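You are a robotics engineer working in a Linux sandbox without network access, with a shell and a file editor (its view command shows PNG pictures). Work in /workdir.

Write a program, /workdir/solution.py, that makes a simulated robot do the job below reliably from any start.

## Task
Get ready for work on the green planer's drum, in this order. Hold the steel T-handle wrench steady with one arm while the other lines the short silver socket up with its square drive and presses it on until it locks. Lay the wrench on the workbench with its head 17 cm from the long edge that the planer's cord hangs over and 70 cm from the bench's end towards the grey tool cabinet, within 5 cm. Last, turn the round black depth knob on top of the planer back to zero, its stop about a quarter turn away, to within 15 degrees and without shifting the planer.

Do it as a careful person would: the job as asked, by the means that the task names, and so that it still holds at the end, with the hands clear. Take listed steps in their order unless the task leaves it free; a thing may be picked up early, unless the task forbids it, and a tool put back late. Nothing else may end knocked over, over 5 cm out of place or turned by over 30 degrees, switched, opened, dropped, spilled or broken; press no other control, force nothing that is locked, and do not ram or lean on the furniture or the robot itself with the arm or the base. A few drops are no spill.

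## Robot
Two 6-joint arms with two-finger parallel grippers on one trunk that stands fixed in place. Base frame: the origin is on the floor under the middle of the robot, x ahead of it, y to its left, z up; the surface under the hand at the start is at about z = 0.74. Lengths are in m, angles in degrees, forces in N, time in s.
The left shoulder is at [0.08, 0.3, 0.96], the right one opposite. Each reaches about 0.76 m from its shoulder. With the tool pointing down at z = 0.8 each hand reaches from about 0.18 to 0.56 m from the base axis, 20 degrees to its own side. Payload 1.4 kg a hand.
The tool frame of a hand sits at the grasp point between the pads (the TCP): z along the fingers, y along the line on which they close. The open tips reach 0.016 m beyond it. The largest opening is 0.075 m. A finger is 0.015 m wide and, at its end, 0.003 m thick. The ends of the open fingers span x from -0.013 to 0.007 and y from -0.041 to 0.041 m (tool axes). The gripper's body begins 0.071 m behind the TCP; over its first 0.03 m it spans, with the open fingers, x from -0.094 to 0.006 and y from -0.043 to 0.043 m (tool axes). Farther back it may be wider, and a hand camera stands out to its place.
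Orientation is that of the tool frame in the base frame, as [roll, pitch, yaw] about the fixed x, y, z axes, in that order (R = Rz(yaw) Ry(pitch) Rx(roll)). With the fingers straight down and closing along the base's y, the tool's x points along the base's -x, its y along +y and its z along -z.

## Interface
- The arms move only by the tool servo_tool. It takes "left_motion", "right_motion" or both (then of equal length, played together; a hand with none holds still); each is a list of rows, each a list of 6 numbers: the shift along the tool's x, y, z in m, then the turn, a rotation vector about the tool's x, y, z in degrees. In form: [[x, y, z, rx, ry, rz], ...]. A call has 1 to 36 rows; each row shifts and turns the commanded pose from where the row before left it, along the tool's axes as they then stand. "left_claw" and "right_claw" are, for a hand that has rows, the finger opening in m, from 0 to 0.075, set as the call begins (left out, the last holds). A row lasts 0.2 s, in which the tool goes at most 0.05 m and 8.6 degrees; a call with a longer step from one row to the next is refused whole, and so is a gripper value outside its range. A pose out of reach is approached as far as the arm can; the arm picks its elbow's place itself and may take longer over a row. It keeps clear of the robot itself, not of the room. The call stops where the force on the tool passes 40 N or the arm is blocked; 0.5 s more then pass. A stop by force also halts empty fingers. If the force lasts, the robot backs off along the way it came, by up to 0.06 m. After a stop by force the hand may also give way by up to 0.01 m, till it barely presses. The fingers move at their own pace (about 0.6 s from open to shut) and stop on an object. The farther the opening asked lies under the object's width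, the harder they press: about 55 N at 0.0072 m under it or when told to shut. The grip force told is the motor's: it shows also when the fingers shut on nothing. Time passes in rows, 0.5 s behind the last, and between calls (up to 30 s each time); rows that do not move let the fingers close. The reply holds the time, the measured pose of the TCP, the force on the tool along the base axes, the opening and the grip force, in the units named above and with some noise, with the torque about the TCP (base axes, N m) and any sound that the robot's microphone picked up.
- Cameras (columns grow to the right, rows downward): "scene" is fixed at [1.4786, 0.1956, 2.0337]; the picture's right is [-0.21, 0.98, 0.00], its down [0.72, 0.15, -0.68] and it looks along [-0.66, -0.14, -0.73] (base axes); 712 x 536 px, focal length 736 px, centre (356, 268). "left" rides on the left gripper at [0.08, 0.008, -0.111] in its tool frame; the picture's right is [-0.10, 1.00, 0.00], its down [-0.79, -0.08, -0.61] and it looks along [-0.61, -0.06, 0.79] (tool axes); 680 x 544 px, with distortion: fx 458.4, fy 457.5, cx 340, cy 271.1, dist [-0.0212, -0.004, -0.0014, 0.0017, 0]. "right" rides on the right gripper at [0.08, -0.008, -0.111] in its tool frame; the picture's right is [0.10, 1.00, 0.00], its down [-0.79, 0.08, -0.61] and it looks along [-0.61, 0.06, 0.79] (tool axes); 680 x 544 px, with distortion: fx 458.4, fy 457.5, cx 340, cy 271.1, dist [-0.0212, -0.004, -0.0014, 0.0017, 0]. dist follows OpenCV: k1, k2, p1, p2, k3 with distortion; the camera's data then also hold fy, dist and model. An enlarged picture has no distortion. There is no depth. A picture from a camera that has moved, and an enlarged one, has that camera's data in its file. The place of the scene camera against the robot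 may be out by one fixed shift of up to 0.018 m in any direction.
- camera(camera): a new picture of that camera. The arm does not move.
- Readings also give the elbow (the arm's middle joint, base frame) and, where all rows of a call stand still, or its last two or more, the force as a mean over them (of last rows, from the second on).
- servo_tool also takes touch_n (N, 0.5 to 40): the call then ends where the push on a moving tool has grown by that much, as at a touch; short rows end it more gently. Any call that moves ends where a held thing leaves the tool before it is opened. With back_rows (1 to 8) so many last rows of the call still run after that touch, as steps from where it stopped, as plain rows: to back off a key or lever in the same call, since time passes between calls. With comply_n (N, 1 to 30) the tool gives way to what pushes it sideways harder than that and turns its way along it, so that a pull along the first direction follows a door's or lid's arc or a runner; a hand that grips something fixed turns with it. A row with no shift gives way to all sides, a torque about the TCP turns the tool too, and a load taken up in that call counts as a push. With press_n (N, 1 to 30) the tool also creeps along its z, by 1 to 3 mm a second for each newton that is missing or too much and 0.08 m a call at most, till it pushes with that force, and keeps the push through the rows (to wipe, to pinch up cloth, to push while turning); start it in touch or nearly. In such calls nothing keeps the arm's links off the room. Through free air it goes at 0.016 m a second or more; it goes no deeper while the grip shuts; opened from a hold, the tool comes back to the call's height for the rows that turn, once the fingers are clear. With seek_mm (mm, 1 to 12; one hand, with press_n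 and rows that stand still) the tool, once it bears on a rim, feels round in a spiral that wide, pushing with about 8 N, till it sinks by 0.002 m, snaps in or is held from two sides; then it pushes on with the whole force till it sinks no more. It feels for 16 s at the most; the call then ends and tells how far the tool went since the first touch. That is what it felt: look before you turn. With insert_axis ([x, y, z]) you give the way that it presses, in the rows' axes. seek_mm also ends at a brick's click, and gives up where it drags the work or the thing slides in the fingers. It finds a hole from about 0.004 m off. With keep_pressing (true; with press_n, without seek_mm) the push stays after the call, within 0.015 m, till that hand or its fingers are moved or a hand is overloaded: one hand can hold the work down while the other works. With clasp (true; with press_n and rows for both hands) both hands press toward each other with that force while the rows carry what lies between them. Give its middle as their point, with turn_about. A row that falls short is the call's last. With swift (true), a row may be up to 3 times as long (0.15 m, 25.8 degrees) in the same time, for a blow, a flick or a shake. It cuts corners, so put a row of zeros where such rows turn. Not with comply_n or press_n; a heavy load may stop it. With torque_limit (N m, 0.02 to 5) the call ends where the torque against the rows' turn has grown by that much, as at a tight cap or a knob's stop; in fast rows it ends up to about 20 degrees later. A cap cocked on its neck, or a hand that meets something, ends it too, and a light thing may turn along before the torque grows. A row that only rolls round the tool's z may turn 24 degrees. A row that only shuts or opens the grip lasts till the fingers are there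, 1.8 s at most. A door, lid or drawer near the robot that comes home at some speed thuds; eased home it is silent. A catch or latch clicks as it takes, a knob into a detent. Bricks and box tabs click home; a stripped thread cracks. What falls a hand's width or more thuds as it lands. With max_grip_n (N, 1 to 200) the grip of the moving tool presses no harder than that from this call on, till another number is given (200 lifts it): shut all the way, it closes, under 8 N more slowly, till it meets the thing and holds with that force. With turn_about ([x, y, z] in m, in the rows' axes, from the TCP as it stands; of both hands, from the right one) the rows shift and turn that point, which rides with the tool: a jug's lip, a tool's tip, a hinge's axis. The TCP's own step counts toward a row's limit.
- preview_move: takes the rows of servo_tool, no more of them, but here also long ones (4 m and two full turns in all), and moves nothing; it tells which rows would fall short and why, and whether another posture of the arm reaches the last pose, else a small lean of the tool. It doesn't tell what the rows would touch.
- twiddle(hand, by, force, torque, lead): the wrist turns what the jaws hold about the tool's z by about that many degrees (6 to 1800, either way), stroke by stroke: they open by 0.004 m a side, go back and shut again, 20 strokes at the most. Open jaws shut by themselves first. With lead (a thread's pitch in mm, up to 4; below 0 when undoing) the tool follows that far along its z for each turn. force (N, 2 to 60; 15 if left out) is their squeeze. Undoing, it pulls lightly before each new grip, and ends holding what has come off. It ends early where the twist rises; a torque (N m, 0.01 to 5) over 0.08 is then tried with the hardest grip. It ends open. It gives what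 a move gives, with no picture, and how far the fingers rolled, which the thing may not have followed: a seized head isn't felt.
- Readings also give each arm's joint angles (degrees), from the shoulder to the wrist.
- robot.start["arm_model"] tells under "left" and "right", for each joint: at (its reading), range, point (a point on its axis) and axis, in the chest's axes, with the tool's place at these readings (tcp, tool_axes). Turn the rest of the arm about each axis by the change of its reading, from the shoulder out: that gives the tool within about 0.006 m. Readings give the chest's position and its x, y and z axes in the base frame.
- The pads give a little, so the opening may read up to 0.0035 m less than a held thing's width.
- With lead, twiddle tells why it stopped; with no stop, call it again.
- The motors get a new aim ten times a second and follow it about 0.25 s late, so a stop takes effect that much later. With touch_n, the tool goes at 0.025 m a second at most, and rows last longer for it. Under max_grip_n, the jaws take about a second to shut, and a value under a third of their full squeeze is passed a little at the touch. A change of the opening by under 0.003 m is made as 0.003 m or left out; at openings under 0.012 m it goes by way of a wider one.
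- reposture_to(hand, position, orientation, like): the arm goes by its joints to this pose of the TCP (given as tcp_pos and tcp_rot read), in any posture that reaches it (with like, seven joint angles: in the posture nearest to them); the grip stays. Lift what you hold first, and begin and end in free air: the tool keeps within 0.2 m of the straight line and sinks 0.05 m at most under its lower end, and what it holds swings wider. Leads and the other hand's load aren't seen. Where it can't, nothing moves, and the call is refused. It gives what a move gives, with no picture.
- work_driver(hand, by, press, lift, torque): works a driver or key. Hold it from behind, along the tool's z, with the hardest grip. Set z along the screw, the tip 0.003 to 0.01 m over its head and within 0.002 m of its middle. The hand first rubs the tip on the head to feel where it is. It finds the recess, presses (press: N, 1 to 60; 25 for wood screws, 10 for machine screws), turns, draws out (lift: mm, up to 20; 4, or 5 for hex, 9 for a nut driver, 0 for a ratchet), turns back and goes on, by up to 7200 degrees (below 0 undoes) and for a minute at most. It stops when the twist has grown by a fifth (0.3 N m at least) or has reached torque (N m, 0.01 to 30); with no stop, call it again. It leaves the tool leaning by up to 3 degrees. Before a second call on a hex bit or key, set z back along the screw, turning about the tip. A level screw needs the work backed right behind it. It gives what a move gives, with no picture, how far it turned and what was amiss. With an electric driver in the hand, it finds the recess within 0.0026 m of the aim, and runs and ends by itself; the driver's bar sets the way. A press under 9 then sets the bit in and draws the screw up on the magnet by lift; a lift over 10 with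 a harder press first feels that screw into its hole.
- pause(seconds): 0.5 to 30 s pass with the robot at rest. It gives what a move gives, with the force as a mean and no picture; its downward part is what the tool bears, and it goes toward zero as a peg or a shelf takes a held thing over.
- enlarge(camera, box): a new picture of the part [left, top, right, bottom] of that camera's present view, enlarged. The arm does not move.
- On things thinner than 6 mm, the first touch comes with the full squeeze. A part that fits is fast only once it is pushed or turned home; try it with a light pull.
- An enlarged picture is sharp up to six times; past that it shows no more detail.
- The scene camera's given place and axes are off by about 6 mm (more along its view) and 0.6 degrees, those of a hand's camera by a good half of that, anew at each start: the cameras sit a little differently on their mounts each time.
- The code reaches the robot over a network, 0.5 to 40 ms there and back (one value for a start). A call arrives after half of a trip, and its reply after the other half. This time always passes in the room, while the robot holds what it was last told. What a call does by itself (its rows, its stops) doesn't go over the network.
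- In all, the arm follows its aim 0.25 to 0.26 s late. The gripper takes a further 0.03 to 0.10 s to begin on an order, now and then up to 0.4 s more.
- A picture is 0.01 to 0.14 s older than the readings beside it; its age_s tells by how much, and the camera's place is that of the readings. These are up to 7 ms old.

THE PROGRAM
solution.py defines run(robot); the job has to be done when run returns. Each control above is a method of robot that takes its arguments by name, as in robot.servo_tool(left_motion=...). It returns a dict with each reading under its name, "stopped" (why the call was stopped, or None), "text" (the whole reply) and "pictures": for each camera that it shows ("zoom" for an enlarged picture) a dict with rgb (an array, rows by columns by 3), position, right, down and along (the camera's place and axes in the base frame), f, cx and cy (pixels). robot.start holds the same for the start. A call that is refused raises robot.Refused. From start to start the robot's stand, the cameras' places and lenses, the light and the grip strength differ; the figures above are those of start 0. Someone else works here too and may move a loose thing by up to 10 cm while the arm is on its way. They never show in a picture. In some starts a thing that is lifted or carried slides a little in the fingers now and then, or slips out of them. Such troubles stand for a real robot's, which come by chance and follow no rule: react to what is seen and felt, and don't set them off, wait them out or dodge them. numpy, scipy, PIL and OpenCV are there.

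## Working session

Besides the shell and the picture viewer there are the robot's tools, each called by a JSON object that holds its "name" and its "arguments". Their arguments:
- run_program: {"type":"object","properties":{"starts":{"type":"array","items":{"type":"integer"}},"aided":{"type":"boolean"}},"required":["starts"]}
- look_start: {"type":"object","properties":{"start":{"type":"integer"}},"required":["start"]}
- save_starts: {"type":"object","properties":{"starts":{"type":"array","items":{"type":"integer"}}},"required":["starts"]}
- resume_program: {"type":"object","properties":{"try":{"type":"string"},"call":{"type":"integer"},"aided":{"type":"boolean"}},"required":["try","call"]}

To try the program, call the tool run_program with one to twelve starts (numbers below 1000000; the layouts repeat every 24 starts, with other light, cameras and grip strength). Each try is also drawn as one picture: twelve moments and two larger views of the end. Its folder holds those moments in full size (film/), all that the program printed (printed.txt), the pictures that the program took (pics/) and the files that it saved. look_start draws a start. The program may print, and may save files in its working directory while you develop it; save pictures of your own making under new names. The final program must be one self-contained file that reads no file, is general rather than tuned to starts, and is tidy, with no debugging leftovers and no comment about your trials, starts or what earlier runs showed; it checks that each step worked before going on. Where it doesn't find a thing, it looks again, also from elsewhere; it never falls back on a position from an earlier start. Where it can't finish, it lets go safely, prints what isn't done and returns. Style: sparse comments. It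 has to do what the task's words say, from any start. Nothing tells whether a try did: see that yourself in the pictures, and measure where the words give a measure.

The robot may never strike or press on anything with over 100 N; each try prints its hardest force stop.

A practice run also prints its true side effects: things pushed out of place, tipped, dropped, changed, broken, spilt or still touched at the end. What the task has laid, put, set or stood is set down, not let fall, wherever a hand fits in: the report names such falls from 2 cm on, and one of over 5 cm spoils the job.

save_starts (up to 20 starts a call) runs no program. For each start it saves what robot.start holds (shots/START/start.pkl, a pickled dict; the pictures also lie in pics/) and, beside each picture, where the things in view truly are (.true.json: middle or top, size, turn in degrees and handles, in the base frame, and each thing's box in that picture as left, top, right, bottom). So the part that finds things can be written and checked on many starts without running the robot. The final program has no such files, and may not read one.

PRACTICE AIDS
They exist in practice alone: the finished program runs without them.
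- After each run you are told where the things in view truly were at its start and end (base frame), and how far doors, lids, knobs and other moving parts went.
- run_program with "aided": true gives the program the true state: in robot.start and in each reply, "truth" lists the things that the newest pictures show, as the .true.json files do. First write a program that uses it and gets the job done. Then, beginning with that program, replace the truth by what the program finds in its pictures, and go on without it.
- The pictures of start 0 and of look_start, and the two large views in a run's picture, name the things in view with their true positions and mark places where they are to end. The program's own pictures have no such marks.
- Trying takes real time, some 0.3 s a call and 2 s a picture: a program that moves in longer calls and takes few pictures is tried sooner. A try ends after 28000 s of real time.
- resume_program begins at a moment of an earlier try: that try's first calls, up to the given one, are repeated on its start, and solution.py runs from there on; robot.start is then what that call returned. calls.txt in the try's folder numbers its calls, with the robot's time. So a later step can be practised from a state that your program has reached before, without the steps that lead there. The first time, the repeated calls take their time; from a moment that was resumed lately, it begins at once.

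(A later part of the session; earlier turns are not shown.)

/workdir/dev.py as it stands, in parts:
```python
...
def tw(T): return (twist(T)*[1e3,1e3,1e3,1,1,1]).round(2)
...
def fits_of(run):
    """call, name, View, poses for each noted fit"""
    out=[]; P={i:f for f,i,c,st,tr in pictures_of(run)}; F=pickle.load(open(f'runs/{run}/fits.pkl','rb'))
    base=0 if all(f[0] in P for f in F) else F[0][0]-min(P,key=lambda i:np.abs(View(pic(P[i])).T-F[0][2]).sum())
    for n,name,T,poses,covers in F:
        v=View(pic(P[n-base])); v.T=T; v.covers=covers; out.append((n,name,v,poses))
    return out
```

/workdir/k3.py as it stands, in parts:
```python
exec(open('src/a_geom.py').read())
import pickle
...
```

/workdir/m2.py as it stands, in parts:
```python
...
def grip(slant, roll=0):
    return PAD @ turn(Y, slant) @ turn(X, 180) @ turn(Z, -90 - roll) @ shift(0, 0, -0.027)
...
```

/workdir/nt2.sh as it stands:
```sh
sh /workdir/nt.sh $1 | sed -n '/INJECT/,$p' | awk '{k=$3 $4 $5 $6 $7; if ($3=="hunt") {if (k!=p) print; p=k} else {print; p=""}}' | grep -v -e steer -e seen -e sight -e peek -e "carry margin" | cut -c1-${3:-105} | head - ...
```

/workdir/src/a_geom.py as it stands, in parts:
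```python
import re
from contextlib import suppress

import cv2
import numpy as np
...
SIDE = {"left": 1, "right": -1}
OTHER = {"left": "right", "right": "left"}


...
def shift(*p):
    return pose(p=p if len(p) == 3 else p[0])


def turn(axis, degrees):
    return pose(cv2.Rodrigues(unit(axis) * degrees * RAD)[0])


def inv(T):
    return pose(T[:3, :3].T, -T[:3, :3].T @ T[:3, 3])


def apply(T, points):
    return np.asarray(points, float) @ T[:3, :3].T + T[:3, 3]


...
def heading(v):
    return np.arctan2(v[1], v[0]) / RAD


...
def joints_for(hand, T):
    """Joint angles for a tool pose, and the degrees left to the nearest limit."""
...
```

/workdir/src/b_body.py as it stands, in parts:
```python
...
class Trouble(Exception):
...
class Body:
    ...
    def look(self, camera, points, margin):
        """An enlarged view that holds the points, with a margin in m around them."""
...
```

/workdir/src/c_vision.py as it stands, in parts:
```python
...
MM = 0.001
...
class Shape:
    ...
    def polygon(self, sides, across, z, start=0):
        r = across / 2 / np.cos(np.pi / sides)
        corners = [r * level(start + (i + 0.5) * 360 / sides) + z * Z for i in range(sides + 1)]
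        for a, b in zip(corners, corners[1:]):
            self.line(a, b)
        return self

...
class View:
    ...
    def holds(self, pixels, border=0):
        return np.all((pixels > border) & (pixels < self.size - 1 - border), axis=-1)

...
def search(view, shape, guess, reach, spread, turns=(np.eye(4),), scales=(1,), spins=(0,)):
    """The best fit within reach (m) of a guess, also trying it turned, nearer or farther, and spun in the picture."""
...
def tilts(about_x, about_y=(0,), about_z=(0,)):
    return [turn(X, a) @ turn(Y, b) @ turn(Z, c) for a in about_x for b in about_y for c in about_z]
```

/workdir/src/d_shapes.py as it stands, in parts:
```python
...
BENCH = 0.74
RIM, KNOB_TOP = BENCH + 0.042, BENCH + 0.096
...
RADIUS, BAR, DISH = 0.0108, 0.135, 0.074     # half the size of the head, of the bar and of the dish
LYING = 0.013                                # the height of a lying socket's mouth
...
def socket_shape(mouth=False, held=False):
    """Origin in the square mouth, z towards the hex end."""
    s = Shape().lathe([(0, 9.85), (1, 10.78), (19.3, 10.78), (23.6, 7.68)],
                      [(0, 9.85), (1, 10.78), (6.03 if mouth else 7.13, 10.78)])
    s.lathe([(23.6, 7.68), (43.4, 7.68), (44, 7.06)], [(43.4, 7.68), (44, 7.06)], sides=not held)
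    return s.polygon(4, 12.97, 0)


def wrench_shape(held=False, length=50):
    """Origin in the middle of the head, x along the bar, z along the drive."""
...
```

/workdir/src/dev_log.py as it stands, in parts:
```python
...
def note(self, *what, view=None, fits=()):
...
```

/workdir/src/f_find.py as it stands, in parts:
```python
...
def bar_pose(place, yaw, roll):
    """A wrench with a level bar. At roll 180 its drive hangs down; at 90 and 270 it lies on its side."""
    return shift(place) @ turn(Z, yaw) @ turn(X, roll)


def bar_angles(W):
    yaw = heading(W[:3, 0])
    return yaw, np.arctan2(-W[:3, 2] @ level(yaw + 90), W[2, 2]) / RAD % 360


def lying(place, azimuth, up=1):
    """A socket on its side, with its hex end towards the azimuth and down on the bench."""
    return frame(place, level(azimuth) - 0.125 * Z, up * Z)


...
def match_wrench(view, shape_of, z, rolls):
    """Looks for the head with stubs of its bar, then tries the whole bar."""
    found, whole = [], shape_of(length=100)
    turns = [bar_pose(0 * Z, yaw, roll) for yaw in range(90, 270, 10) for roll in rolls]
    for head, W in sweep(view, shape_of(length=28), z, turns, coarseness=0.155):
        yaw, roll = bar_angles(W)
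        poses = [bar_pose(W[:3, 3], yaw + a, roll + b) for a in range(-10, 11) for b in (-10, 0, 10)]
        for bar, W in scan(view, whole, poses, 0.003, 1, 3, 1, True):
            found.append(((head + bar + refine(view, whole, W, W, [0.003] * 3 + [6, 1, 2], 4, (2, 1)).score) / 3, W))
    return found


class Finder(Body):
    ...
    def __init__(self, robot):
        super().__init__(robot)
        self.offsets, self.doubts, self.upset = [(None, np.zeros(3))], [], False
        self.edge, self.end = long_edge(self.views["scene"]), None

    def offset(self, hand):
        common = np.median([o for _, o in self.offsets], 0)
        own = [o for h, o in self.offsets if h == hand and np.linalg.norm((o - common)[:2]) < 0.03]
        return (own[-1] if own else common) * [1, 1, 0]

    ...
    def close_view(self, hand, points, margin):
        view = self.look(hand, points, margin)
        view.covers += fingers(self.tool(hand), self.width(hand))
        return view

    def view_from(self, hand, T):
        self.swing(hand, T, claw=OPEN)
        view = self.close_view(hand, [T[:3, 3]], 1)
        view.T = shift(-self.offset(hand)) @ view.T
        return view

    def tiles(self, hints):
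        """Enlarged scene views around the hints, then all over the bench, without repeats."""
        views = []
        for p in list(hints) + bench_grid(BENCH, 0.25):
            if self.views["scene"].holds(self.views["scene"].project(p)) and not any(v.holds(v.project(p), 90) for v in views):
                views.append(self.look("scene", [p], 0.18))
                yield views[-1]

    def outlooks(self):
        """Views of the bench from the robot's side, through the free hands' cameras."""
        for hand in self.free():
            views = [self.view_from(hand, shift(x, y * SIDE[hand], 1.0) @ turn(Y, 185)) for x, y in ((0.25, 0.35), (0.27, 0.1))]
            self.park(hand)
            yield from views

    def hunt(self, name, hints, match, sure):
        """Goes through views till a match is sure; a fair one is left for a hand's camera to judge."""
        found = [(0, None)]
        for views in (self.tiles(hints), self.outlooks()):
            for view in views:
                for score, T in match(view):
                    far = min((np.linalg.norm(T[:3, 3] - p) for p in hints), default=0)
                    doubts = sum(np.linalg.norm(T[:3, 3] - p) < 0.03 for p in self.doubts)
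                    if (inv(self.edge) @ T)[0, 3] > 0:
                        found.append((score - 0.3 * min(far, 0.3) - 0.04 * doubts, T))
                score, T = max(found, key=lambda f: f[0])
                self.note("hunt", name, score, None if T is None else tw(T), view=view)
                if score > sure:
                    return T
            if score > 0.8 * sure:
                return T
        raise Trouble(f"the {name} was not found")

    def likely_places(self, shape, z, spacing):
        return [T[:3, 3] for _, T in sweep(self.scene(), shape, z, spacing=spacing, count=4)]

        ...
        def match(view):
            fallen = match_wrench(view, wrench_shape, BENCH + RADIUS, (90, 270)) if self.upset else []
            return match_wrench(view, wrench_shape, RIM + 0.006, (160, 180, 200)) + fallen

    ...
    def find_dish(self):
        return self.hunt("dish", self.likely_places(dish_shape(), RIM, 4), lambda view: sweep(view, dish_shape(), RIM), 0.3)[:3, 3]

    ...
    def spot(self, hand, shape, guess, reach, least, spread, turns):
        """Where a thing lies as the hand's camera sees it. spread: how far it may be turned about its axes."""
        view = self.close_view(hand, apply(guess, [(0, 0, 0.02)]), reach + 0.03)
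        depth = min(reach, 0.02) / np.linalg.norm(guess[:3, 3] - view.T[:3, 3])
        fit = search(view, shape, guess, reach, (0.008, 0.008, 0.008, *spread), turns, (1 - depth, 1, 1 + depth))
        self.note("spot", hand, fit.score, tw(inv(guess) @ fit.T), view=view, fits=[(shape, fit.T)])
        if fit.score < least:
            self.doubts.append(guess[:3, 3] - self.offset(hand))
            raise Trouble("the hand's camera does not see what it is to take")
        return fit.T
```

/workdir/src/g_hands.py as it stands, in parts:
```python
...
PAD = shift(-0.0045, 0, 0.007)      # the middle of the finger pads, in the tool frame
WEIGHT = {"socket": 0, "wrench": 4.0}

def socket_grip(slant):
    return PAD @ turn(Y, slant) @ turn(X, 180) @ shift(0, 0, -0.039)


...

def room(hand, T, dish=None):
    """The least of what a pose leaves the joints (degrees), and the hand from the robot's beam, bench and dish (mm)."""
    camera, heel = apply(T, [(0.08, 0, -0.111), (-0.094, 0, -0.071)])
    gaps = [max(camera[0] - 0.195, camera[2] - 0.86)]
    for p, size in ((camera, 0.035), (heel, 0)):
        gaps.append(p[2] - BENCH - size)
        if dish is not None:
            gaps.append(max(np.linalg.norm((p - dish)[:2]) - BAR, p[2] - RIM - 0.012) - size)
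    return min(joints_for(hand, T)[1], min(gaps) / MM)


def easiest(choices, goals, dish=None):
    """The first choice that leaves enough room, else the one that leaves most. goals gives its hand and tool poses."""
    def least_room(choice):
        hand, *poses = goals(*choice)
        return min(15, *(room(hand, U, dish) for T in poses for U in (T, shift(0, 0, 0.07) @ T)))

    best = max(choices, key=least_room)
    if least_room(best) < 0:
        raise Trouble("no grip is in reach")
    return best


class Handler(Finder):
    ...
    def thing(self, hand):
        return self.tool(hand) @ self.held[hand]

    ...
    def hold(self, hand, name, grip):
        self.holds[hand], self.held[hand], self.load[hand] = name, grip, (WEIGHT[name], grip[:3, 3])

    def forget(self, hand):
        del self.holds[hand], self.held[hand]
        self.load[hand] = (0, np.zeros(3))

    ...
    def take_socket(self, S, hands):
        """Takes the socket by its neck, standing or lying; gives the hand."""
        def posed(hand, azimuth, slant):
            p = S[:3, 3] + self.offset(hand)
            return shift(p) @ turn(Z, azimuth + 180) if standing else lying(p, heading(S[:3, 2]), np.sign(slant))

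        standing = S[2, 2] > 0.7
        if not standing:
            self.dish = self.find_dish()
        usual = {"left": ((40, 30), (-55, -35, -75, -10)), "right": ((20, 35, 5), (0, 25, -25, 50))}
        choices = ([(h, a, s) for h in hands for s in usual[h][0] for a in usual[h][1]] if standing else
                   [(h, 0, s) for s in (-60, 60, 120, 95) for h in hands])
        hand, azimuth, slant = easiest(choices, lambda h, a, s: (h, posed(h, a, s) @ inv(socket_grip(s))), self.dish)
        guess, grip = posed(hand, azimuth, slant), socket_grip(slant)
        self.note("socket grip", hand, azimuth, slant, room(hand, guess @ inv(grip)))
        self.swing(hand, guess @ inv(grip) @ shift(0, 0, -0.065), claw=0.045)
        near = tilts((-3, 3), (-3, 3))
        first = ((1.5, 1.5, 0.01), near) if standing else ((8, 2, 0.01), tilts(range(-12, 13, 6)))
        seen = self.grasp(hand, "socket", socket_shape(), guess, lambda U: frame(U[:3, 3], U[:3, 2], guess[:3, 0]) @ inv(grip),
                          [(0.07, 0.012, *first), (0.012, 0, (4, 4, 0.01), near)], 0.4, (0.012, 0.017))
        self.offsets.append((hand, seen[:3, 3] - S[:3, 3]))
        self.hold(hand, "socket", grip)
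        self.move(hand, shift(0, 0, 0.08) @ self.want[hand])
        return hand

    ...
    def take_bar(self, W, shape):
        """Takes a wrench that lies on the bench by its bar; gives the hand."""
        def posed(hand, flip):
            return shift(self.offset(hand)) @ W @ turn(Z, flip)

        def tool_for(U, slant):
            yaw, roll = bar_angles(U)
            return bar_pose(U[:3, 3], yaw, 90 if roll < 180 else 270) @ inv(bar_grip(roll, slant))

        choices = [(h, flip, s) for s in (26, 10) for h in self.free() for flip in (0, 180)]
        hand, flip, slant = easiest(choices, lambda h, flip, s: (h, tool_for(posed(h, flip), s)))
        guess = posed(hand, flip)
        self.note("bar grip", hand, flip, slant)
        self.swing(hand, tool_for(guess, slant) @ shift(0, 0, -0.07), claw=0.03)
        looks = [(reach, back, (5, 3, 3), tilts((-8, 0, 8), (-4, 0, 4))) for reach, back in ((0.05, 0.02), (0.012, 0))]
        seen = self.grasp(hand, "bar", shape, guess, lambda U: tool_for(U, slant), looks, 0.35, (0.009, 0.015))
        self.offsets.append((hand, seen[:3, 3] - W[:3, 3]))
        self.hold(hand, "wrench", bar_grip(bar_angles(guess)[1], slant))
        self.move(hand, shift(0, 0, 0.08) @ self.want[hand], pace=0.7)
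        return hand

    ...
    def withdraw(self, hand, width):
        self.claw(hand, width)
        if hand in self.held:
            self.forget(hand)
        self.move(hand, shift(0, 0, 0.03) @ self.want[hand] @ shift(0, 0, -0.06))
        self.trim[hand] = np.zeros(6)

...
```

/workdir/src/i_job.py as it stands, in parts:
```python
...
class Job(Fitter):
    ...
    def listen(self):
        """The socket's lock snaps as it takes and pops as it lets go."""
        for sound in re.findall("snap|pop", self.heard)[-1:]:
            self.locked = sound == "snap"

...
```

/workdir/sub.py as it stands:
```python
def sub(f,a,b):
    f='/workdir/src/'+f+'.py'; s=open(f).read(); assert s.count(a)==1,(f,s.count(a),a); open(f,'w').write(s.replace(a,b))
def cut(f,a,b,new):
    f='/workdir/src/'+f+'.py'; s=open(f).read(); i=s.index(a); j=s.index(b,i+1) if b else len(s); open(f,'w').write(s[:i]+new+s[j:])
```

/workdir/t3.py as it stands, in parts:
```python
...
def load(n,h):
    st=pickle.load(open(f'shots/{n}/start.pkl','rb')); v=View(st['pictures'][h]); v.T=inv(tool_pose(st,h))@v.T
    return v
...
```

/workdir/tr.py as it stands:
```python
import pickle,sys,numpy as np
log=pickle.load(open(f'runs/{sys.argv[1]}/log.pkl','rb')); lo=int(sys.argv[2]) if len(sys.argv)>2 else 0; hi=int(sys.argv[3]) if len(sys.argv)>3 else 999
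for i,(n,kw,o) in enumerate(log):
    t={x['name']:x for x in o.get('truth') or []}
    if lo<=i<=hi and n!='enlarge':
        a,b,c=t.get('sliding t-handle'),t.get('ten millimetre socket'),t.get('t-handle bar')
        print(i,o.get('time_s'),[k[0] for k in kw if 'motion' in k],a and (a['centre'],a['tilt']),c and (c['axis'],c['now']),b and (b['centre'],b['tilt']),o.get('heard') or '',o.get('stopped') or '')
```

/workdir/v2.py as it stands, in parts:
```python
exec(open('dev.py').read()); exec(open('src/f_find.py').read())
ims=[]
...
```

```bash
cd /workdir; cat nt.sh; sh nt2.sh 036_start6 40 150; python tr.py 036_start6 20 45; ls runs/036_start6 | head -80
```

```text
cat /workdir/runs/$1/notes.txt | sed -e 's/ S \[.*//' -e 's/ read .* seen/ seen/' -e 's/  */ /g' -e 's/\[ /[/g' | tail -n +${2:-1} | cut -c1-170
 10 16.3 INJECT drop right [0.461 -0.298 0.861]
 12 16.3 TROUBLE pressing the socket on injected
 21 35.2 hunt socket 0.42 [415.6 -328.1 753. 30.4 -93.6 26.8]
 24 39.8 hunt dish 0.45 [532.2 -157. 782. 0. 0. 0. ]
 24 39.8 socket grip right 0 -60 16.25
 26 43.9 spot right 0.48 [-3.6 0.2 -1.6 -1.7 2. 0. ]
 28 47.2 spot right 0.57 [0.4 -1.5 0.1 3.7 -0.6 0. ]
 33 56.0 TROUBLE pressing the socket on a move was stopped: stopped in row 1 (right hand): the force on the tool passed its limit at 40 N (the reading
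 42 72.3 hunt socket 0.40 [423.2 -326.1 753. 30.4 -93.6 26.8]
 45 77.0 hunt dish 0.45 [532.2 -157. 782. 0. 0. 0. ]
 45 77.0 socket grip right 0 -60 16.25
 47 81.2 spot right 0.49 [-4.6 -0.3 0.2 -3.2 1.3 -0. ]
 52 90.3 spot right 0.56 [1.1 0.5 -0.9 4.1 0.1 -0. ]
 57 99.2 TROUBLE pressing the socket on a move was stopped: stopped in row 1 (right hand): the force on the tool passed its limit at 40 N (the reading
 66 115.5 hunt socket 0.39 [432.7 -325.6 753. 30.4 -93.6 26.8]
 70 115.5 hunt socket 0.43 [410.4 431.3 753. 105.8 -47.1 93.4]
 73 128.4 hunt dish 0.45 [532.2 -157. 782. 0. 0. 0. ]
 73 128.4 socket grip left 0 120 49.04
 75 132.5 spot left 0.19 [16. -13.7 21. 8. 1.5 0. ]
 75 132.5 TROUBLE pressing the socket on the hand's camera does not see what it is to take
 81 142.5 hunt socket 0.38 [432.7 -325.6 753. 30.4 -93.6 26.8]
 85 142.5 hunt socket 0.38 [275.7 324.3 753. 105.8 -47.1 93.4]
 87 142.5 hunt socket 0.39 [431.8 -325.9 753. 30.4 -93.6 26.8]
 90 160.7 hunt dish 0.45 [532.2 -157. 782. 0. 0. 0. ]
 90 160.7 socket grip right 0 -60 16.25
 92 164.9 spot right 0.58 [-2.5 0.6 -3.8 1. -0.1 -0. ]
 95 170.2 spot right 0.50 [-0.4 -2. 2.6 -0.5 0.9 0. ]
100 179.1 TROUBLE pressing the socket on a move was stopped: stopped in row 1 (right hand): the force on the tool passed its limit at 40 N (the readin
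109 195.4 hunt socket 0.33 [239.7 -601.5 753. -30.4 -93.6 -26.8]
110 195.4 hunt socket 0.38 [230.2 -438.9 753. -30.4 -93.6 -26.8]
113 195.4 hunt socket 0.38 [275.7 324.3 753. 105.8 -47.1 93.4]
121 220.7 hunt dish 0.45 [532.2 -157. 782. 0. 0. 0. ]
121 220.7 socket grip left 0 60 16.34
123 225.1 spot left 0.41 [-17.5 32.4 23.4 8.8 -0.9 -0. ]
128 234.4 spot left 0.20 [10.5 -0.6 9.1 -5.4 2.8 -0. ]
128 234.4 TROUBLE pressing the socket on the hand's camera does not see what it is to take
134 244.5 hunt socket 0.33 [230.1 -439.2 753. -30.4 -93.6 -26.8]
135 244.5 hunt socket 0.37 [230.7 -439.3 753. -30.4 -93.6 -26.8]
146 268.3 hunt dish 0.45 [532.2 -157. 782. 0. 0. 0. ]
146 268.3 TROUBLE pressing the socket on no grip is in reach
20 None [] ([0.543, -0.157, 0.781], 165) ([0.71, -0.71, 0.0], -0.0) ([0.421, -0.331, 0.75], 97)  
22 39.8 ['l'] ([0.543, -0.157, 0.781], 165) ([0.71, -0.71, 0.0], -0.0) ([0.421, -0.331, 0.75], 97)  
23 None [] ([0.543, -0.157, 0.781], 165) ([0.71, -0.71, 0.0], -0.0) ([0.421, -0.331, 0.75], 97)  
25 43.9 ['r'] ([0.543, -0.157, 0.781], 165) ([0.71, -0.71, 0.0], -0.0) ([0.421, -0.331, 0.75], 97)  
27 47.2 ['r'] ([0.543, -0.157, 0.781], 165) ([0.71, -0.71, 0.0], -0.0) ([0.421, -0.331, 0.75], 97)  
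29 49.5 ['r'] ([0.543, -0.157, 0.781], 165) ([0.71, -0.71, 0.0], -0.0) ([0.421, -0.331, 0.75], 97)  
30 51.4 ['r'] ([0.543, -0.157, 0.781], 165) ([0.71, -0.71, 0.0], -0.0) ([0.421, -0.331, 0.75], 97)  
31 53.3 ['r'] ([0.543, -0.157, 0.781], 165) ([0.71, -0.71, 0.0], -0.0) ([0.421, -0.331, 0.75], 97)  
32 55.2 ['r'] ([0.543, -0.157, 0.781], 165) ([0.71, -0.71, 0.0], -0.0) ([0.421, -0.331, 0.75], 97)  
33 56.0 ['r'] ([0.543, -0.157, 0.781], 165) ([0.71, -0.71, 0.0], -0.0) ([0.429, -0.329, 0.75], 97)  stopped in row 1 (right hand): the force on the tool passed its limit at 40 N (the readings are from after the stop); the commanded pose is now the measured one
34 58.0 [] ([0.543, -0.157, 0.781], 165) ([0.71, -0.71, 0.0], -0.0) ([0.429, -0.329, 0.75], 97)  
35 59.5 ['l'] ([0.543, -0.157, 0.781], 165) ([0.71, -0.71, 0.0], -0.0) ([0.429, -0.329, 0.75], 97)  
36 61.8 ['l'] ([0.543, -0.157, 0.781], 165) ([0.71, -0.71, 0.0], -0.0) ([0.429, -0.329, 0.75], 97)  
37 64.5 ['l'] ([0.543, -0.157, 0.781], 165) ([0.71, -0.71, 0.0], -0.0) ([0.429, -0.329, 0.75], 97)  
38 66.3 ['r'] ([0.543, -0.157, 0.781], 165) ([0.71, -0.71, 0.0], -0.0) ([0.429, -0.329, 0.75], 97)  
39 68.6 ['r'] ([0.543, -0.157, 0.781], 165) ([0.71, -0.71, 0.0], -0.0) ([0.429, -0.329, 0.75], 97)  
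40 72.3 ['r'] ([0.543, -0.157, 0.781], 165) ([0.71, -0.71, 0.0], -0.0) ([0.429, -0.329, 0.75], 97)  
41 None [] ([0.543, -0.157, 0.781], 165) ([0.71, -0.71, 0.0], -0.0) ([0.429, -0.329, 0.75], 97)  
43 77.0 ['l'] ([0.543, -0.157, 0.781], 165) ([0.71, -0.71, 0.0], -0.0) ([0.429, -0.329, 0.75], 97)  
44 None [] ([0.543, -0.157, 0.781], 165) ([0.71, -0.71, 0.0], -0.0) ([0.429, -0.329, 0.75], 97)  
calls.txt
film
film.png
fit_002_1.jpg
fit_005_3.jpg
fit_007_4.jpg
fit_021_8.jpg
fit_024_9.jpg
fit_026_11.jpg
fit_028_12.jpg
fit_042_14.jpg
fit_045_15.jpg
fit_047_17.jpg
fit_052_18.jpg
fit_066_20.jpg
fit_067_21.jpg
fit_068_22.jpg
fit_069_23.jpg
fit_070_24.jpg
fit_073_25.jpg
fit_075_27.jpg
fit_081_29.jpg
fit_082_30.jpg
fit_083_31.jpg
fit_084_32.jpg
fit_085_33.jpg
fit_086_34.jpg
fit_087_35.jpg
fit_090_36.jpg
fit_092_38.jpg
fit_095_39.jpg
fit_109_41.jpg
fit_110_42.jpg
fit_111_43.jpg
fit_112_44.jpg
fit_113_45.jpg
fit_114_46.jpg
fit_115_47.jpg
fit_116_48.jpg
fit_117_49.jpg
fit_118_50.jpg
fit_121_51.jpg
fit_123_53.jpg
fit_128_54.jpg
fit_134_56.jpg
fit_135_57.jpg
fit_136_58.jpg
fit_137_59.jpg
fit_138_60.jpg
fit_139_61.jpg
fit_140_62.jpg
fit_141_63.jpg
fit_142_64.jpg
fit_143_65.jpg
fit_146_66.jpg
fit_152_68.jpg
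fit_153_69.jpg
fit_154_70.jpg
fit_155_71.jpg
fit_156_72.jpg
fit_157_73.jpg
fit_158_74.jpg
fit_159_75.jpg
fit_160_76.jpg
fit_161_77.jpg
fit_164_78.jpg
fit_166_80.jpg
fits.pkl
log.pkl
notes.txt
pics
printed.txt
solution.py
```

```bash
cd /workdir; export OMP_NUM_THREADS=1; cat dev.py | head -60; python - <<'EOF'
import pickle,numpy as np
log=pickle.load(open('runs/036_start6/log.pkl','rb'))
for i in range(25,35):
    n,kw,o=log[i]
    print(i,n,o.get('right_tcp_pos'),o.get('right_tcp_rot'),o.get('right_force'),o.get('right_grip_width'),o.get('right_joint angles'),kw.get('right_claw'))
EOF
```

```text
import json,pickle,sys,time,glob,os
from PIL import Image
for f in ('a_geom','b_body','c_vision','d_shapes','e_bench'):
    if os.path.exists(f'/workdir/src/{f}.py'): exec(open(f'/workdir/src/{f}.py').read())
np.set_printoptions(precision=2,suppress=True,linewidth=170)
def pic(path):
    p=json.load(open(path[:-4]+'.json')); p={k:(np.array(v) if isinstance(v,list) else v) for k,v in p.items()}
    p['rgb']=np.array(Image.open(path).convert('RGB')); return p
def draw(view,items,scale=1,crop=None,text=''):
    im=cv2.resize(view.rgb,None,fx=scale,fy=scale,interpolation=cv2.INTER_CUBIC)
    for k,(shape,T) in enumerate(items):
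        _,px,n=view.outline(shape,T,7/scale)
        for p in px: cv2.circle(im,tuple((((p+.5)*scale-.5)*8).round().clip(-1e6,1e6).astype(int).tolist()),7,[(255,0,0),(0,255,0),(0,100,255),(255,0,255)][k%4],-1,cv2.LINE_AA,3)
    if crop: im=im[int(crop[1]*scale):int(crop[3]*scale),int(crop[0]*scale):int(crop[2]*scale)].copy()
    cv2.putText(im,text,(4,18),0,0.6,(255,0,255),2)
    return im
def sheet(ims,cols,out='view/a.png',width=1800):
    h=max(i.shape[0] for i in ims); w=max(i.shape[1] for i in ims); rows=-(-len(ims)//cols)
    W=np.zeros((h*rows,w*cols,3),np.uint8)
    for k,i in enumerate(ims): W[k//cols*h:k//cols*h+i.shape[0],k%cols*w:k%cols*w+i.shape[1]]=i
    if W.shape[1]>width: W=cv2.resize(W,None,fx=width/W.shape[1],fy=width/W.shape[1],interpolation=cv2.INTER_AREA)
    Image.fromarray(W).save(out)
def tw(T): return (twist(T)*[1e3,1e3,1e3,1,1,1]).round(2)
def pictures_of(run):
    """(file, log index, reply with latest readings and truth) for each picture taken"""
    log=pickle.load(open(f'runs/{run}/log.pkl','rb'))
    files=sorted((f for f in glob.glob(f'runs/{run}/pics/*.png') if not os.path.basename(f).startswith('000')),key=lambda f:int(os.path.basename(f).split('_')[0]))
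    out=[];state={};truth={}
    for i,(n,kw,o) in enumerate(log):
        if 'left_tcp_pos' in o: state=o
        truth=dict(truth,**{t['name']:t for t in o.get('truth') or []})
        if n in('camera','enlarge'): out.append([None,i,kw['camera'],state,truth])
    files=files[len(files)-len(out):]
    for o,f in zip(out,files): o[0]=f
    return out
def fits_of(run):
    """call, name, View, poses for each noted fit"""
    out=[]; P={i:f for f,i,c,st,tr in pictures_of(run)}; F=pickle.load(open(f'runs/{run}/fits.pkl','rb'))
    base=0 if all(f[0] in P for f in F) else F[0][0]-min(P,key=lambda i:np.abs(View(pic(P[i])).T-F[0][2]).sum())
    for n,name,T,poses,covers in F:
        v=View(pic(P[n-base])); v.T=T; v.covers=covers; out.append((n,name,v,poses))
    return out
25 servo_tool [0.3696, -0.3678, 0.804] [-179.8, 37.2, -144.0] [3.7, -1.7, -1.3] 0.045 [-22.4, 12.9, 0.0, 138.2, 7.1, 59.1, -52.3] 0.045
26 enlarge None None None None None None
27 servo_tool [0.3963, -0.3506, 0.7611] [-179.6, 39.0, -141.8] [-1.3, 0.4, 1.4] 0.045 [-18.4, 24.9, 0.0, 136.9, -6.2, 58.5, -49.5] None
28 enlarge None None None None None None
29 servo_tool [0.3973, -0.3485, 0.7585] [179.4, 38.3, -147.5] [-4.7, -3.8, 10.0] 0.045 [-17.1, 25.0, 0.0, 138.0, -9.5, 61.4, -43.0] None
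30 servo_tool [0.3974, -0.3482, 0.7581] [179.5, 38.2, -147.3] [-9.2, -5.2, 18.6] 0.045 [-17.1, 25.1, 0.0, 137.9, -9.6, 61.4, -43.1] None
31 servo_tool [0.3978, -0.3477, 0.7578] [179.4, 38.0, -147.1] [-14.7, -5.6, 21.6] 0.045 [-16.9, 25.2, 0.0, 137.6, -9.1, 61.5, -43.3] None
32 servo_tool [0.3978, -0.3473, 0.7575] [179.4, 38.0, -147.0] [-15.5, -8.1, 27.5] 0.045 [-16.9, 25.3, 0.0, 137.7, -9.3, 61.5, -43.3] None
33 servo_tool [0.4025, -0.3479, 0.7593] [-179.9, 38.9, -146.6] [2.7, -1.3, -1.5] 0.0393 [-16.9, 25.3, 0.0, 137.5, -10.1, 61.2, -43.1] 0
34 pause [0.4025, -0.3481, 0.7593] [-179.9, 38.9, -146.6] [1.0, -0.2, 0.2] 0.0393 [-16.9, 25.3, 0.0, 137.5, -10.2, 61.2, -43.1] None
```

```bash
cd /workdir; for r in 036_start2 036_start5 036_start7; do echo == $r; sh nt.sh $r | grep -e INJECT -e spot -e "socket grip" -e "width" -e "stand" | cut -c1-90 | tail -n +3 | head -24; done; cat mont.py; grep -h hunt runs/034_*/notes.txt runs/030_*/notes.txt | awk '{print $4,$5}' | sort | awk '{a[$1]=a[$1]" "$2} END {for (k in a) print k, a[k]}'
```

```text
== 036_start2
 7 9.7 spot right 0.55 [1.5 1.6 -1.3 0.4 1.5 0. ]
 9 14.0 socket width 0.0147 [-0. -1.4 0.8 0.1 0. 0.2]
 11 19.0 INJECT drop right [0.415 -0.251 0.863]
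 57 113.5 socket grip left 0 60 16.34
 59 119.1 spot left 0.31 [9. -45.4 65.5 5.3 4. -0. ]
100 206.8 socket grip left 0 60 16.34
102 212.4 spot left 0.27 [15.6 -44.7 16.7 2.1 -0.7 -0. ]
122 253.9 socket grip left -55 40 40.08
124 266.7 spot left 0.24 [-18.3 22.5 66.8 -0.2 -0.9 -0. ]
== 036_start5
 7 9.8 spot right 0.54 [-0. 2.4 0.6 0. 0.3 -0. ]
 9 14.0 socket width 0.0147 [-1.8 0.1 0.9 0. -0.1 0.2]
 10 16.4 stand right 20.00 [363.6 23.2 784. -81. 140.4 14.3] 63.77
 22 40.0 socket grip left -55 40 40.08
 24 44.6 spot left 0.53 [-16.9 9.3 12.7 -3.2 1.1 -0. ]
 26 48.0 spot left 0.47 [2.1 0.8 -0.7 0.4 0.7 -0. ]
 28 51.9 socket width 0.0147 [1.2 -0.5 0.3 0.1 0.2 0.1]
 30 57.5 INJECT drop left [0.36 0.019 0.872]
 42 79.2 socket grip left 0 120 49.04
 44 84.5 spot left 0.38 [7.2 -2.8 4.2 -10.8 -0.8 -0. ]
 54 102.1 socket grip left 0 120 49.04
 56 107.4 spot left 0.38 [7.2 -2.8 4.4 -10.9 -0.6 -0. ]
 66 125.2 socket grip left 0 120 49.04
 68 130.4 spot left 0.38 [6.9 -3. 5.1 -11. -0.5 0. ]
 79 151.5 socket grip left 0 120 49.04
 81 156.9 spot left 0.37 [3.4 -2.1 8.9 -12. 2.8 -0. ]
 98 192.3 socket grip left 0 120 49.04
100 197.5 spot left 0.36 [4.2 -2.3 6.3 -11.7 2.3 0. ]
117 233.7 socket grip left 0 -60 16.25
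119 238.7 spot left 0.29 [-15.4 8.6 27. 12.2 0. -0. ]
136 273.5 socket grip left 0 120 49.04
138 278.8 spot left 0.37 [7.7 -2.1 5.1 -11. -0.6 0. ]
== 036_start7
 7 10.0 spot right 0.56 [-1.4 2.6 -1.9 -0.2 0.9 0. ]
 9 14.3 socket width 0.0147 [0.3 -0.3 0.4 -0.2 0.1 -0.1]
 10 16.7 stand right 20.00 [411.1 53.1 784. -81. 140.4 14.3] 54.21
 24 45.0 socket grip left -55 40 40.08
 26 49.5 spot left 0.51 [-8.3 1.6 7.6 -1.7 -1.1 -0. ]
 28 53.0 spot left 0.53 [-1.6 2.5 -0.3 0.5 3.6 -0. ]
 30 57.2 socket width 0.0144 [1.6 0.2 0.1 -0. 0.2 0.1]
 36 75.3 spot right 0.52 [-3.9 1.1 -1.2 -1. 0.5 -0.8]
 38 80.4 spot right 0.55 [-1.2 -3.4 0.2 0.2 -0.2 0.3]
 40 84.6 wrench width 0.0209 [0.6 -0.3 0.4 -0.2 0. -0. ]
 51 112.2 INJECT drop left [0.474 0.13 0.962]
 78 168.3 socket grip left 0 120 49.04
 80 173.4 spot left 0.40 [3.6 0.4 5.2 1.5 -0.5 0. ]
 82 176.9 spot left 0.44 [-0.6 -1.4 -5.9 0.7 2.5 -0. ]
 87 187.0 socket width 0.0146 [-3.9 -2.1 -3. 0.4 -0.6 -0.2]
 88 189.4 stand left 120.00 [420.8 18.6 752.9 97.8 127.5 -19.8] 49.04
104 222.2 socket grip left 0 120 49.04
106 227.4 spot left 0.33 [-6.5 -0.5 15.3 -0.9 4. 0. ]
120 257.9 socket grip left 0 120 49.04
122 263.1 spot left 0.34 [-7.6 -0.5 16. -0.9 5. -0. ]
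import sys
from PIL import Image, ImageDraw
out=sys.argv[1]; cols=int(sys.argv[2]); sc=float(sys.argv[3]); fs=sys.argv[4:]
w,h=int(712*sc),int(545*sc)
rows=(len(fs)+cols-1)//cols
W=Image.new('RGB',(w*cols,h*rows))
for i,f in enumerate(fs):
    im=Image.open(f).convert('RGB')
    k=min(w/im.width,h/im.height)
    im=im.resize((int(im.width*k),int(im.height*k)),Image.LANCZOS)
    ImageDraw.Draw(im).text((3,3),'/'.join(f.split('/')[-3:]).replace('pics/',''),fill=(255,0,255))
    W.paste(im,((i%cols)*w,(i//cols)*h))
W.save(out)
socket  0.42 0.44 0.46 0.46 0.47 0.47 0.47 0.48 0.48 0.49 0.49 0.49 0.50 0.50 0.51 0.52 0.52 0.52 0.53 0.53 0.53 0.54 0.55 0.55 0.55 0.56
depth  knob knob knob
wrench  0.14 0.16 0.17 0.17 0.17 0.18 0.18 0.19 0.20 0.21 0.38 0.41 0.42 0.43 0.43 0.46 0.48 0.48 0.49 0.50 0.51 0.53 0.53 0.54 0.56 0.58 0.58 0.58 0.58 0.60 0.60 0.60 0.62 0.63 0.63
```

```bash
cd /workdir; python mont.py view/a.png 4 0.55 runs/036_start5/fit_044_*.jpg runs/036_start7/fit_080_*.jpg runs/036_start7/fit_106_*.jpg runs/036_start6/fit_026_*.jpg runs/036_start6/fit_123_*.jpg runs/036_start6/fit_075_*.jpg runs/036_start2/fit_059_*.jpg runs/036_start2/fit_0[3-4][0-9]_*.jpg 2>&1 | tail -3; ls runs/036_start2/fit_0[2-5]*; sh nt.sh 036_start2 | sed -n 8,45p | cut -c1-80
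```

```text
runs/036_start2/fit_022_8.jpg
runs/036_start2/fit_023_9.jpg
runs/036_start2/fit_024_10.jpg
runs/036_start2/fit_025_11.jpg
runs/036_start2/fit_026_12.jpg
runs/036_start2/fit_027_13.jpg
runs/036_start2/fit_028_14.jpg
runs/036_start2/fit_029_15.jpg
runs/036_start2/fit_030_16.jpg
runs/036_start2/fit_031_17.jpg
runs/036_start2/fit_036_18.jpg
runs/036_start2/fit_039_19.jpg
runs/036_start2/fit_045_21.jpg
runs/036_start2/fit_046_22.jpg
runs/036_start2/fit_047_23.jpg
runs/036_start2/fit_048_24.jpg
runs/036_start2/fit_049_25.jpg
runs/036_start2/fit_050_26.jpg
runs/036_start2/fit_051_27.jpg
runs/036_start2/fit_052_28.jpg
runs/036_start2/fit_053_29.jpg
runs/036_start2/fit_054_30.jpg
runs/036_start2/fit_057_31.jpg
runs/036_start2/fit_059_33.jpg
 22 38.8 hunt socket 0.12 [440.8 -570. 753. 121.6 -25.8 107.3]
 23 38.8 hunt socket 0.24 [438.9 -25.5 753. 97.3 -56.1 85.9]
 24 38.8 hunt socket 0.25 [538.9 -128.7 753. 97.3 -56.1 85.9]
 25 38.8 hunt socket 0.29 [228.2 259.1 740. 0. 0. 0. ]
 26 38.8 hunt socket 0.29 [228.2 259.1 740. 0. 0. 0. ]
 27 38.8 hunt socket 0.29 [228.2 259.1 740. 0. 0. 0. ]
 28 38.8 hunt socket 0.29 [228.2 259.1 740. 0. 0. 0. ]
 29 38.8 hunt socket 0.29 [228.2 259.1 740. 0. 0. 0. ]
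 30 38.8 hunt socket 0.29 [228.2 259.1 740. 0. 0. 0. ]
 31 38.8 hunt socket 0.29 [228.2 259.1 740. 0. 0. 0. ]
 36 69.0 hunt socket 0.64 [592.9 481.9 753. 79.2 -71.3 69.9]
 39 80.8 hunt dish 0.32 [505.9 -76.8 782. 0. 0. 0. ]
 39 80.8 TROUBLE pressing the socket on no grip is in reach
 45 89.9 hunt socket 0.19 [225. -524.3 753. 105.8 -47.1 93.4]
 46 89.9 hunt socket 0.23 [438.9 -25.5 753. 97.3 -56.1 85.9]
 47 89.9 hunt socket 0.25 [538.9 -128.7 753. 97.3 -56.1 85.9]
 48 89.9 hunt socket 0.38 [234.5 248.6 753. -79.2 -71.3 -69.9]
 49 89.9 hunt socket 0.38 [234.5 248.6 753. -79.2 -71.3 -69.9]
 50 89.9 hunt socket 0.38 [234.5 248.6 753. -79.2 -71.3 -69.9]
 51 89.9 hunt socket 0.38 [234.5 248.6 753. -79.2 -71.3 -69.9]
 52 89.9 hunt socket 0.38 [234.5 248.6 753. -79.2 -71.3 -69.9]
 53 89.9 hunt socket 0.38 [234.5 248.6 753. -79.2 -71.3 -69.9]
 54 89.9 hunt socket 0.38 [234.5 248.6 753. -79.2 -71.3 -69.9]
 57 113.5 hunt dish 0.32 [505.9 -76.8 782. 0. 0. 0. ]
 57 113.5 socket grip left 0 60 16.34
 59 119.1 spot left 0.31 [9. -45.4 65.5 5.3 4. -0. ]
 59 119.1 TROUBLE pressing the socket on the hand's camera does not see what it 
 65 130.5 hunt socket 0.17 [225.6 -523.3 753. 105.8 -47.1 93.4]
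 66 130.5 hunt socket 0.23 [438.9 -25.5 753. 97.3 -56.1 85.9]
 67 130.5 hunt socket 0.24 [538.9 -128.7 753. 97.3 -56.1 85.9]
 68 130.5 hunt socket 0.24 [538.9 -128.7 753. 97.3 -56.1 85.9]
 69 130.5 hunt socket 0.24 [538.9 -128.7 753. 97.3 -56.1 85.9]
 70 130.5 hunt socket 0.24 [538.9 -128.7 753. 97.3 -56.1 85.9]
 71 130.5 hunt socket 0.26 [538.6 -129.3 753. 97.3 -56.1 85.9]
 72 130.5 hunt socket 0.29 [539.1 -129. 753. 97.3 -56.1 85.9]
 73 130.5 hunt socket 0.29 [539.1 -129. 753. 97.3 -56.1 85.9]
 74 130.5 hunt socket 0.29 [539.1 -129. 753. 97.3 -56.1 85.9]
 79 161.8 hunt socket 0.65 [592.3 481.9 753. 79.2 -71.3 69.9]
```

View /workdir/view/a.png

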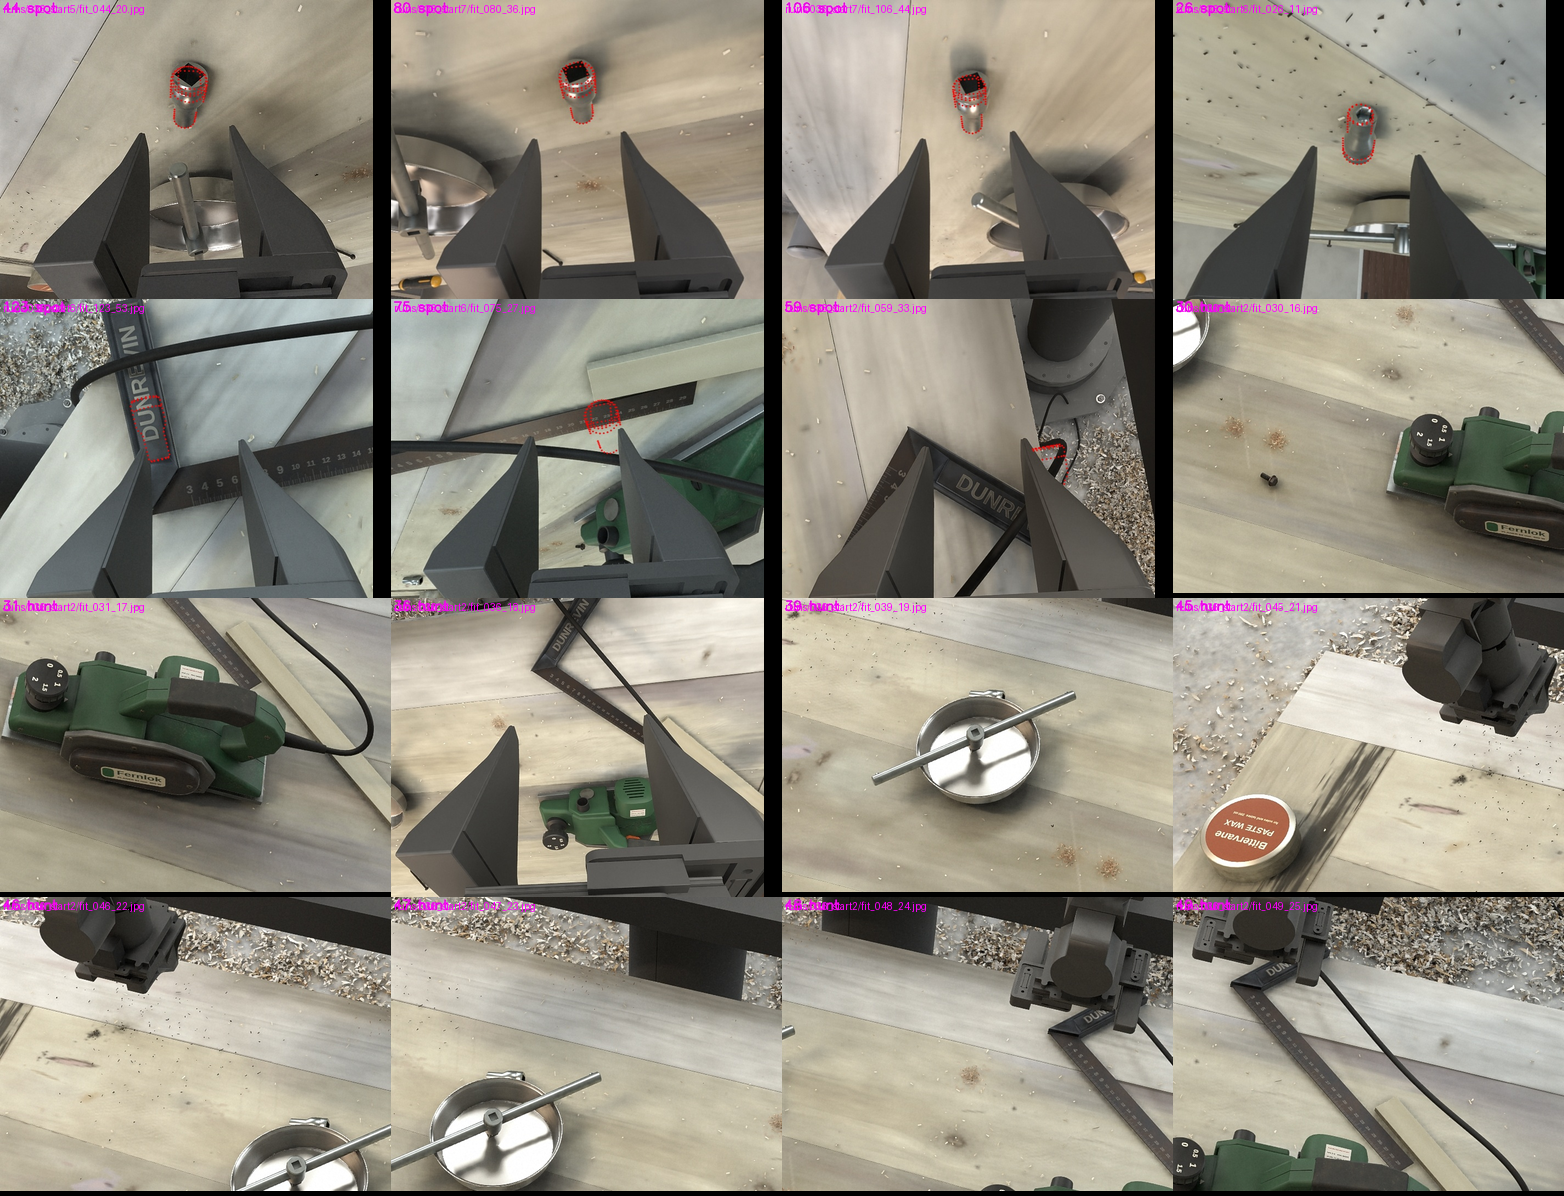

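```bash
cd /workdir; cp -r src /tmp/src_bak4; cat sub.py; python - <<'EOF'
from sub import sub, cut
sub('src/a_geom.py','OTHER = {"left": "right", "right": "left"}\n','')
sub('src/d_shapes.py','    return s.polygon(4, 12.97, 0)\n\n\ndef wrench','    return s.polygon(4, 12.97, 0) if mouth else s\n\n\ndef wrench')
sub('src/f_find.py','        view = self.close_view(hand, [T[:3, 3]], 1)\n','        view = self.look(hand, [T[:3, 3]], 1)\n')
sub('src/f_find.py','''            views = [self.view_from(hand, shift(x, y * SIDE[hand], 1.0) @ turn(Y, 185)) for x, y in ((0.25, 0.35), (0.27, 0.1))]
''','''            views = [self.view_from(hand, shift(x, y * SIDE[hand], 1.0) @ turn(Y, pitch))
                     for x, y, pitch in ((0.25, 0.35, 185), (0.32, 0.3, 162), (0.32, 0.1, 162), (0.27, 0.1, 185))]
''')
sub('src/f_find.py','''        self.offsets, self.doubts, self.upset = [(None, np.zeros(3))], [], False
''','''        self.offsets, self.doubts, self.lost, self.upset = [(None, np.zeros(3))], [], {}, False
''')
cut('src/f_find.py','    def hunt(','    def likely_places','''    def hunt(self, name, hints, match, sure):
        """Goes through views till a match is sure; a fair one is left for a hand's camera to judge."""
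        found, hints = [(0, None)], [self.lost[name]] if name in self.lost else hints
        for view in chain(self.tiles(hints), self.outlooks()):
            for score, T in match(view):
                far = min((np.linalg.norm((T[:3, 3] - p)[:2]) for p in hints), default=0)
                doubts = sum(np.linalg.norm(T[:3, 3] - p) < 0.03 for p in self.doubts)
                if (inv(self.edge) @ T)[0, 3] > 0:
                    found.append((score - np.clip(0.5 * (far - 0.06), 0, 0.1) - 0.04 * doubts, T))
            score, T = max(found, key=lambda f: f[0])
            self.note("hunt", name, score, None if T is None else tw(T), view=view)
            if score > sure:
                break
        if score < 0.8 * sure:
            raise Trouble(f"the {name} was not found")
        return T

''')
sub('src/a_geom.py','from contextlib import suppress\n','from contextlib import suppress\nfrom itertools import chain\n')
sub('src/f_find.py','''            self.doubts.append(guess[:3, 3] - self.offset(hand))
''','')
sub('src/g_hands.py','''        self.holds[hand], self.held[hand], self.load[hand] = name, grip, (WEIGHT[name], grip[:3, 3])
''','''        self.holds[hand], self.held[hand], self.load[hand] = name, grip, (WEIGHT[name], grip[:3, 3])
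        self.doubts.clear()
        self.lost.pop(name, None)
''')
sub('src/i_job.py','''            self.forget(hand)
        self.listen()
''','''            self.lost[self.holds[hand]] = self.thing(hand)[:3, 3] * [1, 1, 0] + BENCH * Z
            self.forget(hand)
        self.listen()
''')
cut('src/g_hands.py','def room(','def easiest','''def room(hand, T, dish=None):
    """The least of what a pose leaves the joints (degrees), and the hand from the robot's beam, bench and dish (mm)."""
    camera, heel, *tips = apply(T, [(0.08, 0, -0.111), (-0.094, 0, -0.071), (0, 0.025, 0), (0, -0.025, 0)])
    gaps = [max(camera[0] - 0.195, camera[2] - 0.86), camera[2] - BENCH - 0.035, heel[2] - BENCH]
    if dish is not None:
        for p, radius, size in ((camera, BAR, 0.035), (heel, BAR, 0), (tips[0], DISH, 0), (tips[1], DISH, 0)):
            gaps.append(max(np.linalg.norm((p - dish)[:2]) - radius, p[2] - RIM - 0.012) - size)
    return min(joints_for(hand, T)[1], min(gaps) / MM)


''')
sub('src/g_hands.py','''def socket_grip(slant):
    return PAD @ turn(Y, slant)''','''def socket_grip(slant):
    """By the neck, slant degrees off its axis. The steep grips, for a lying socket, stay off the bench."""
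    return PAD @ shift(0, 0, 0.005 if abs(slant) > 50 else 0) @ turn(Y, slant)''')
sub('src/g_hands.py','''        standing = S[2, 2] > 0.7
        if not standing:
            self.dish = self.find_dish()
''','''        standing = S[2, 2] > 0.7
        if not standing:
            self.dish = self.find_dish()
        self.doubts.append(S[:3, 3])
''')
sub('src/g_hands.py','''        yaw, roll = bar_angles(W)
        guess = bar_pose(W[:3, 3] + self.offset("right")''','''        self.doubts.append(W[:3, 3])
        yaw, roll = bar_angles(W)
        guess = bar_pose(W[:3, 3] + self.offset("right")''')
sub('src/g_hands.py','''        choices = [(h, flip, s) for s in (26, 10)''','''        self.doubts.append(W[:3, 3])
        choices = [(h, flip, s) for s in (26, 10)''')
sub('src/g_hands.py','tilts(range(-12, 13, 6)))','tilts(range(-18, 19, 6)))')
EOF
cat > w1.py <<'EOF'
exec(open('dev.py').read()); exec(open('src/f_find.py').read()); exec(open('src/g_hands.py').read())
for run in ('036_start2','036_start5','036_start6','036_start7','035_start2','035_start5'):
    out=[]
    for n,name,v,poses in fits_of(run):
        if name=='spot' and abs(poses[0][2,2])<0.5 and len(out)<6:
            g=lying(poses[0][:3,3],heading(poses[0][:3,2]),np.sign(poses[0][2,0]))
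            f=search(v,socket_shape(),g,0.07,(0.008,0.008,0.008,8,2,0.01),tilts(range(-18,19,6)),(0.9,1,1.1))
            out.append("%d:%.2f(%.2f %.2f)"%(n,f.score,*g[:2,3]))
    print(run,*out)
# re-laying
for place,dish in (((0.41,0.05),(0.55,-0.15)),((0.41,0.05),(0.55,-0.10)),((0.36,0.05),(0.50,-0.10))):
  place=np.r_[place,BENCH+LYING]; dish=np.r_[dish,RIM]
  for hand in SIDE:
    for s in (120,95,-95):
      r=[]
      for a in range(-180,180,15):
        A=lying(place,a,np.sign(s))@inv(socket_grip(s)); 
        m=lambda h,T:min(room(h,T,dish),room(h,shift(0,0,.07)@T,dish))
        same=max(min(m(hand,A),m(hand,lying(place,a,np.sign(k))@inv(socket_grip(k)))) for k in (-60,))
        other=max(min(m(hand,A),m(h,lying(place,a,np.sign(k))@inv(socket_grip(k)))) for k in (-60,60) for h in SIDE)
        r.append((round(same),round(other),a))
      print(place[:2],hand,s,'same',max(r)[::2],'any',max((b,c) for _,b,c in r))
EOF
OMP_NUM_THREADS=1 python w1.py
```

```text
def sub(f,a,b):
    f='/workdir/src/'+f+'.py'; s=open(f).read(); assert s.count(a)==1,(f,s.count(a),a); open(f,'w').write(s.replace(a,b))
def cut(f,a,b,new):
    f='/workdir/src/'+f+'.py'; s=open(f).read(); i=s.index(a); j=s.index(b,i+1) if b else len(s); open(f,'w').write(s[:i]+new+s[j:])Traceback (most recent call last):
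  File "<stdin>", line 2, in <module>
  File "/workdir/sub.py", line 2, in sub
    f='/workdir/src/'+f+'.py'; s=open(f).read(); assert s.count(a)==1,(f,s.count(a),a); open(f,'w').write(s.replace(a,b))
                                 ~~~~^^^
FileNotFoundError: [Errno 2] No such file or directory: '/workdir/src/src/a_geom.py.py'
Traceback (most recent call last):
  File "/workdir/w1.py", line 4, in <module>
    for n,name,v,poses in fits_of(run):
                          ~~~~~~~^^^^^
  File "<string>", line 41, in fits_of
KeyError: 4
```

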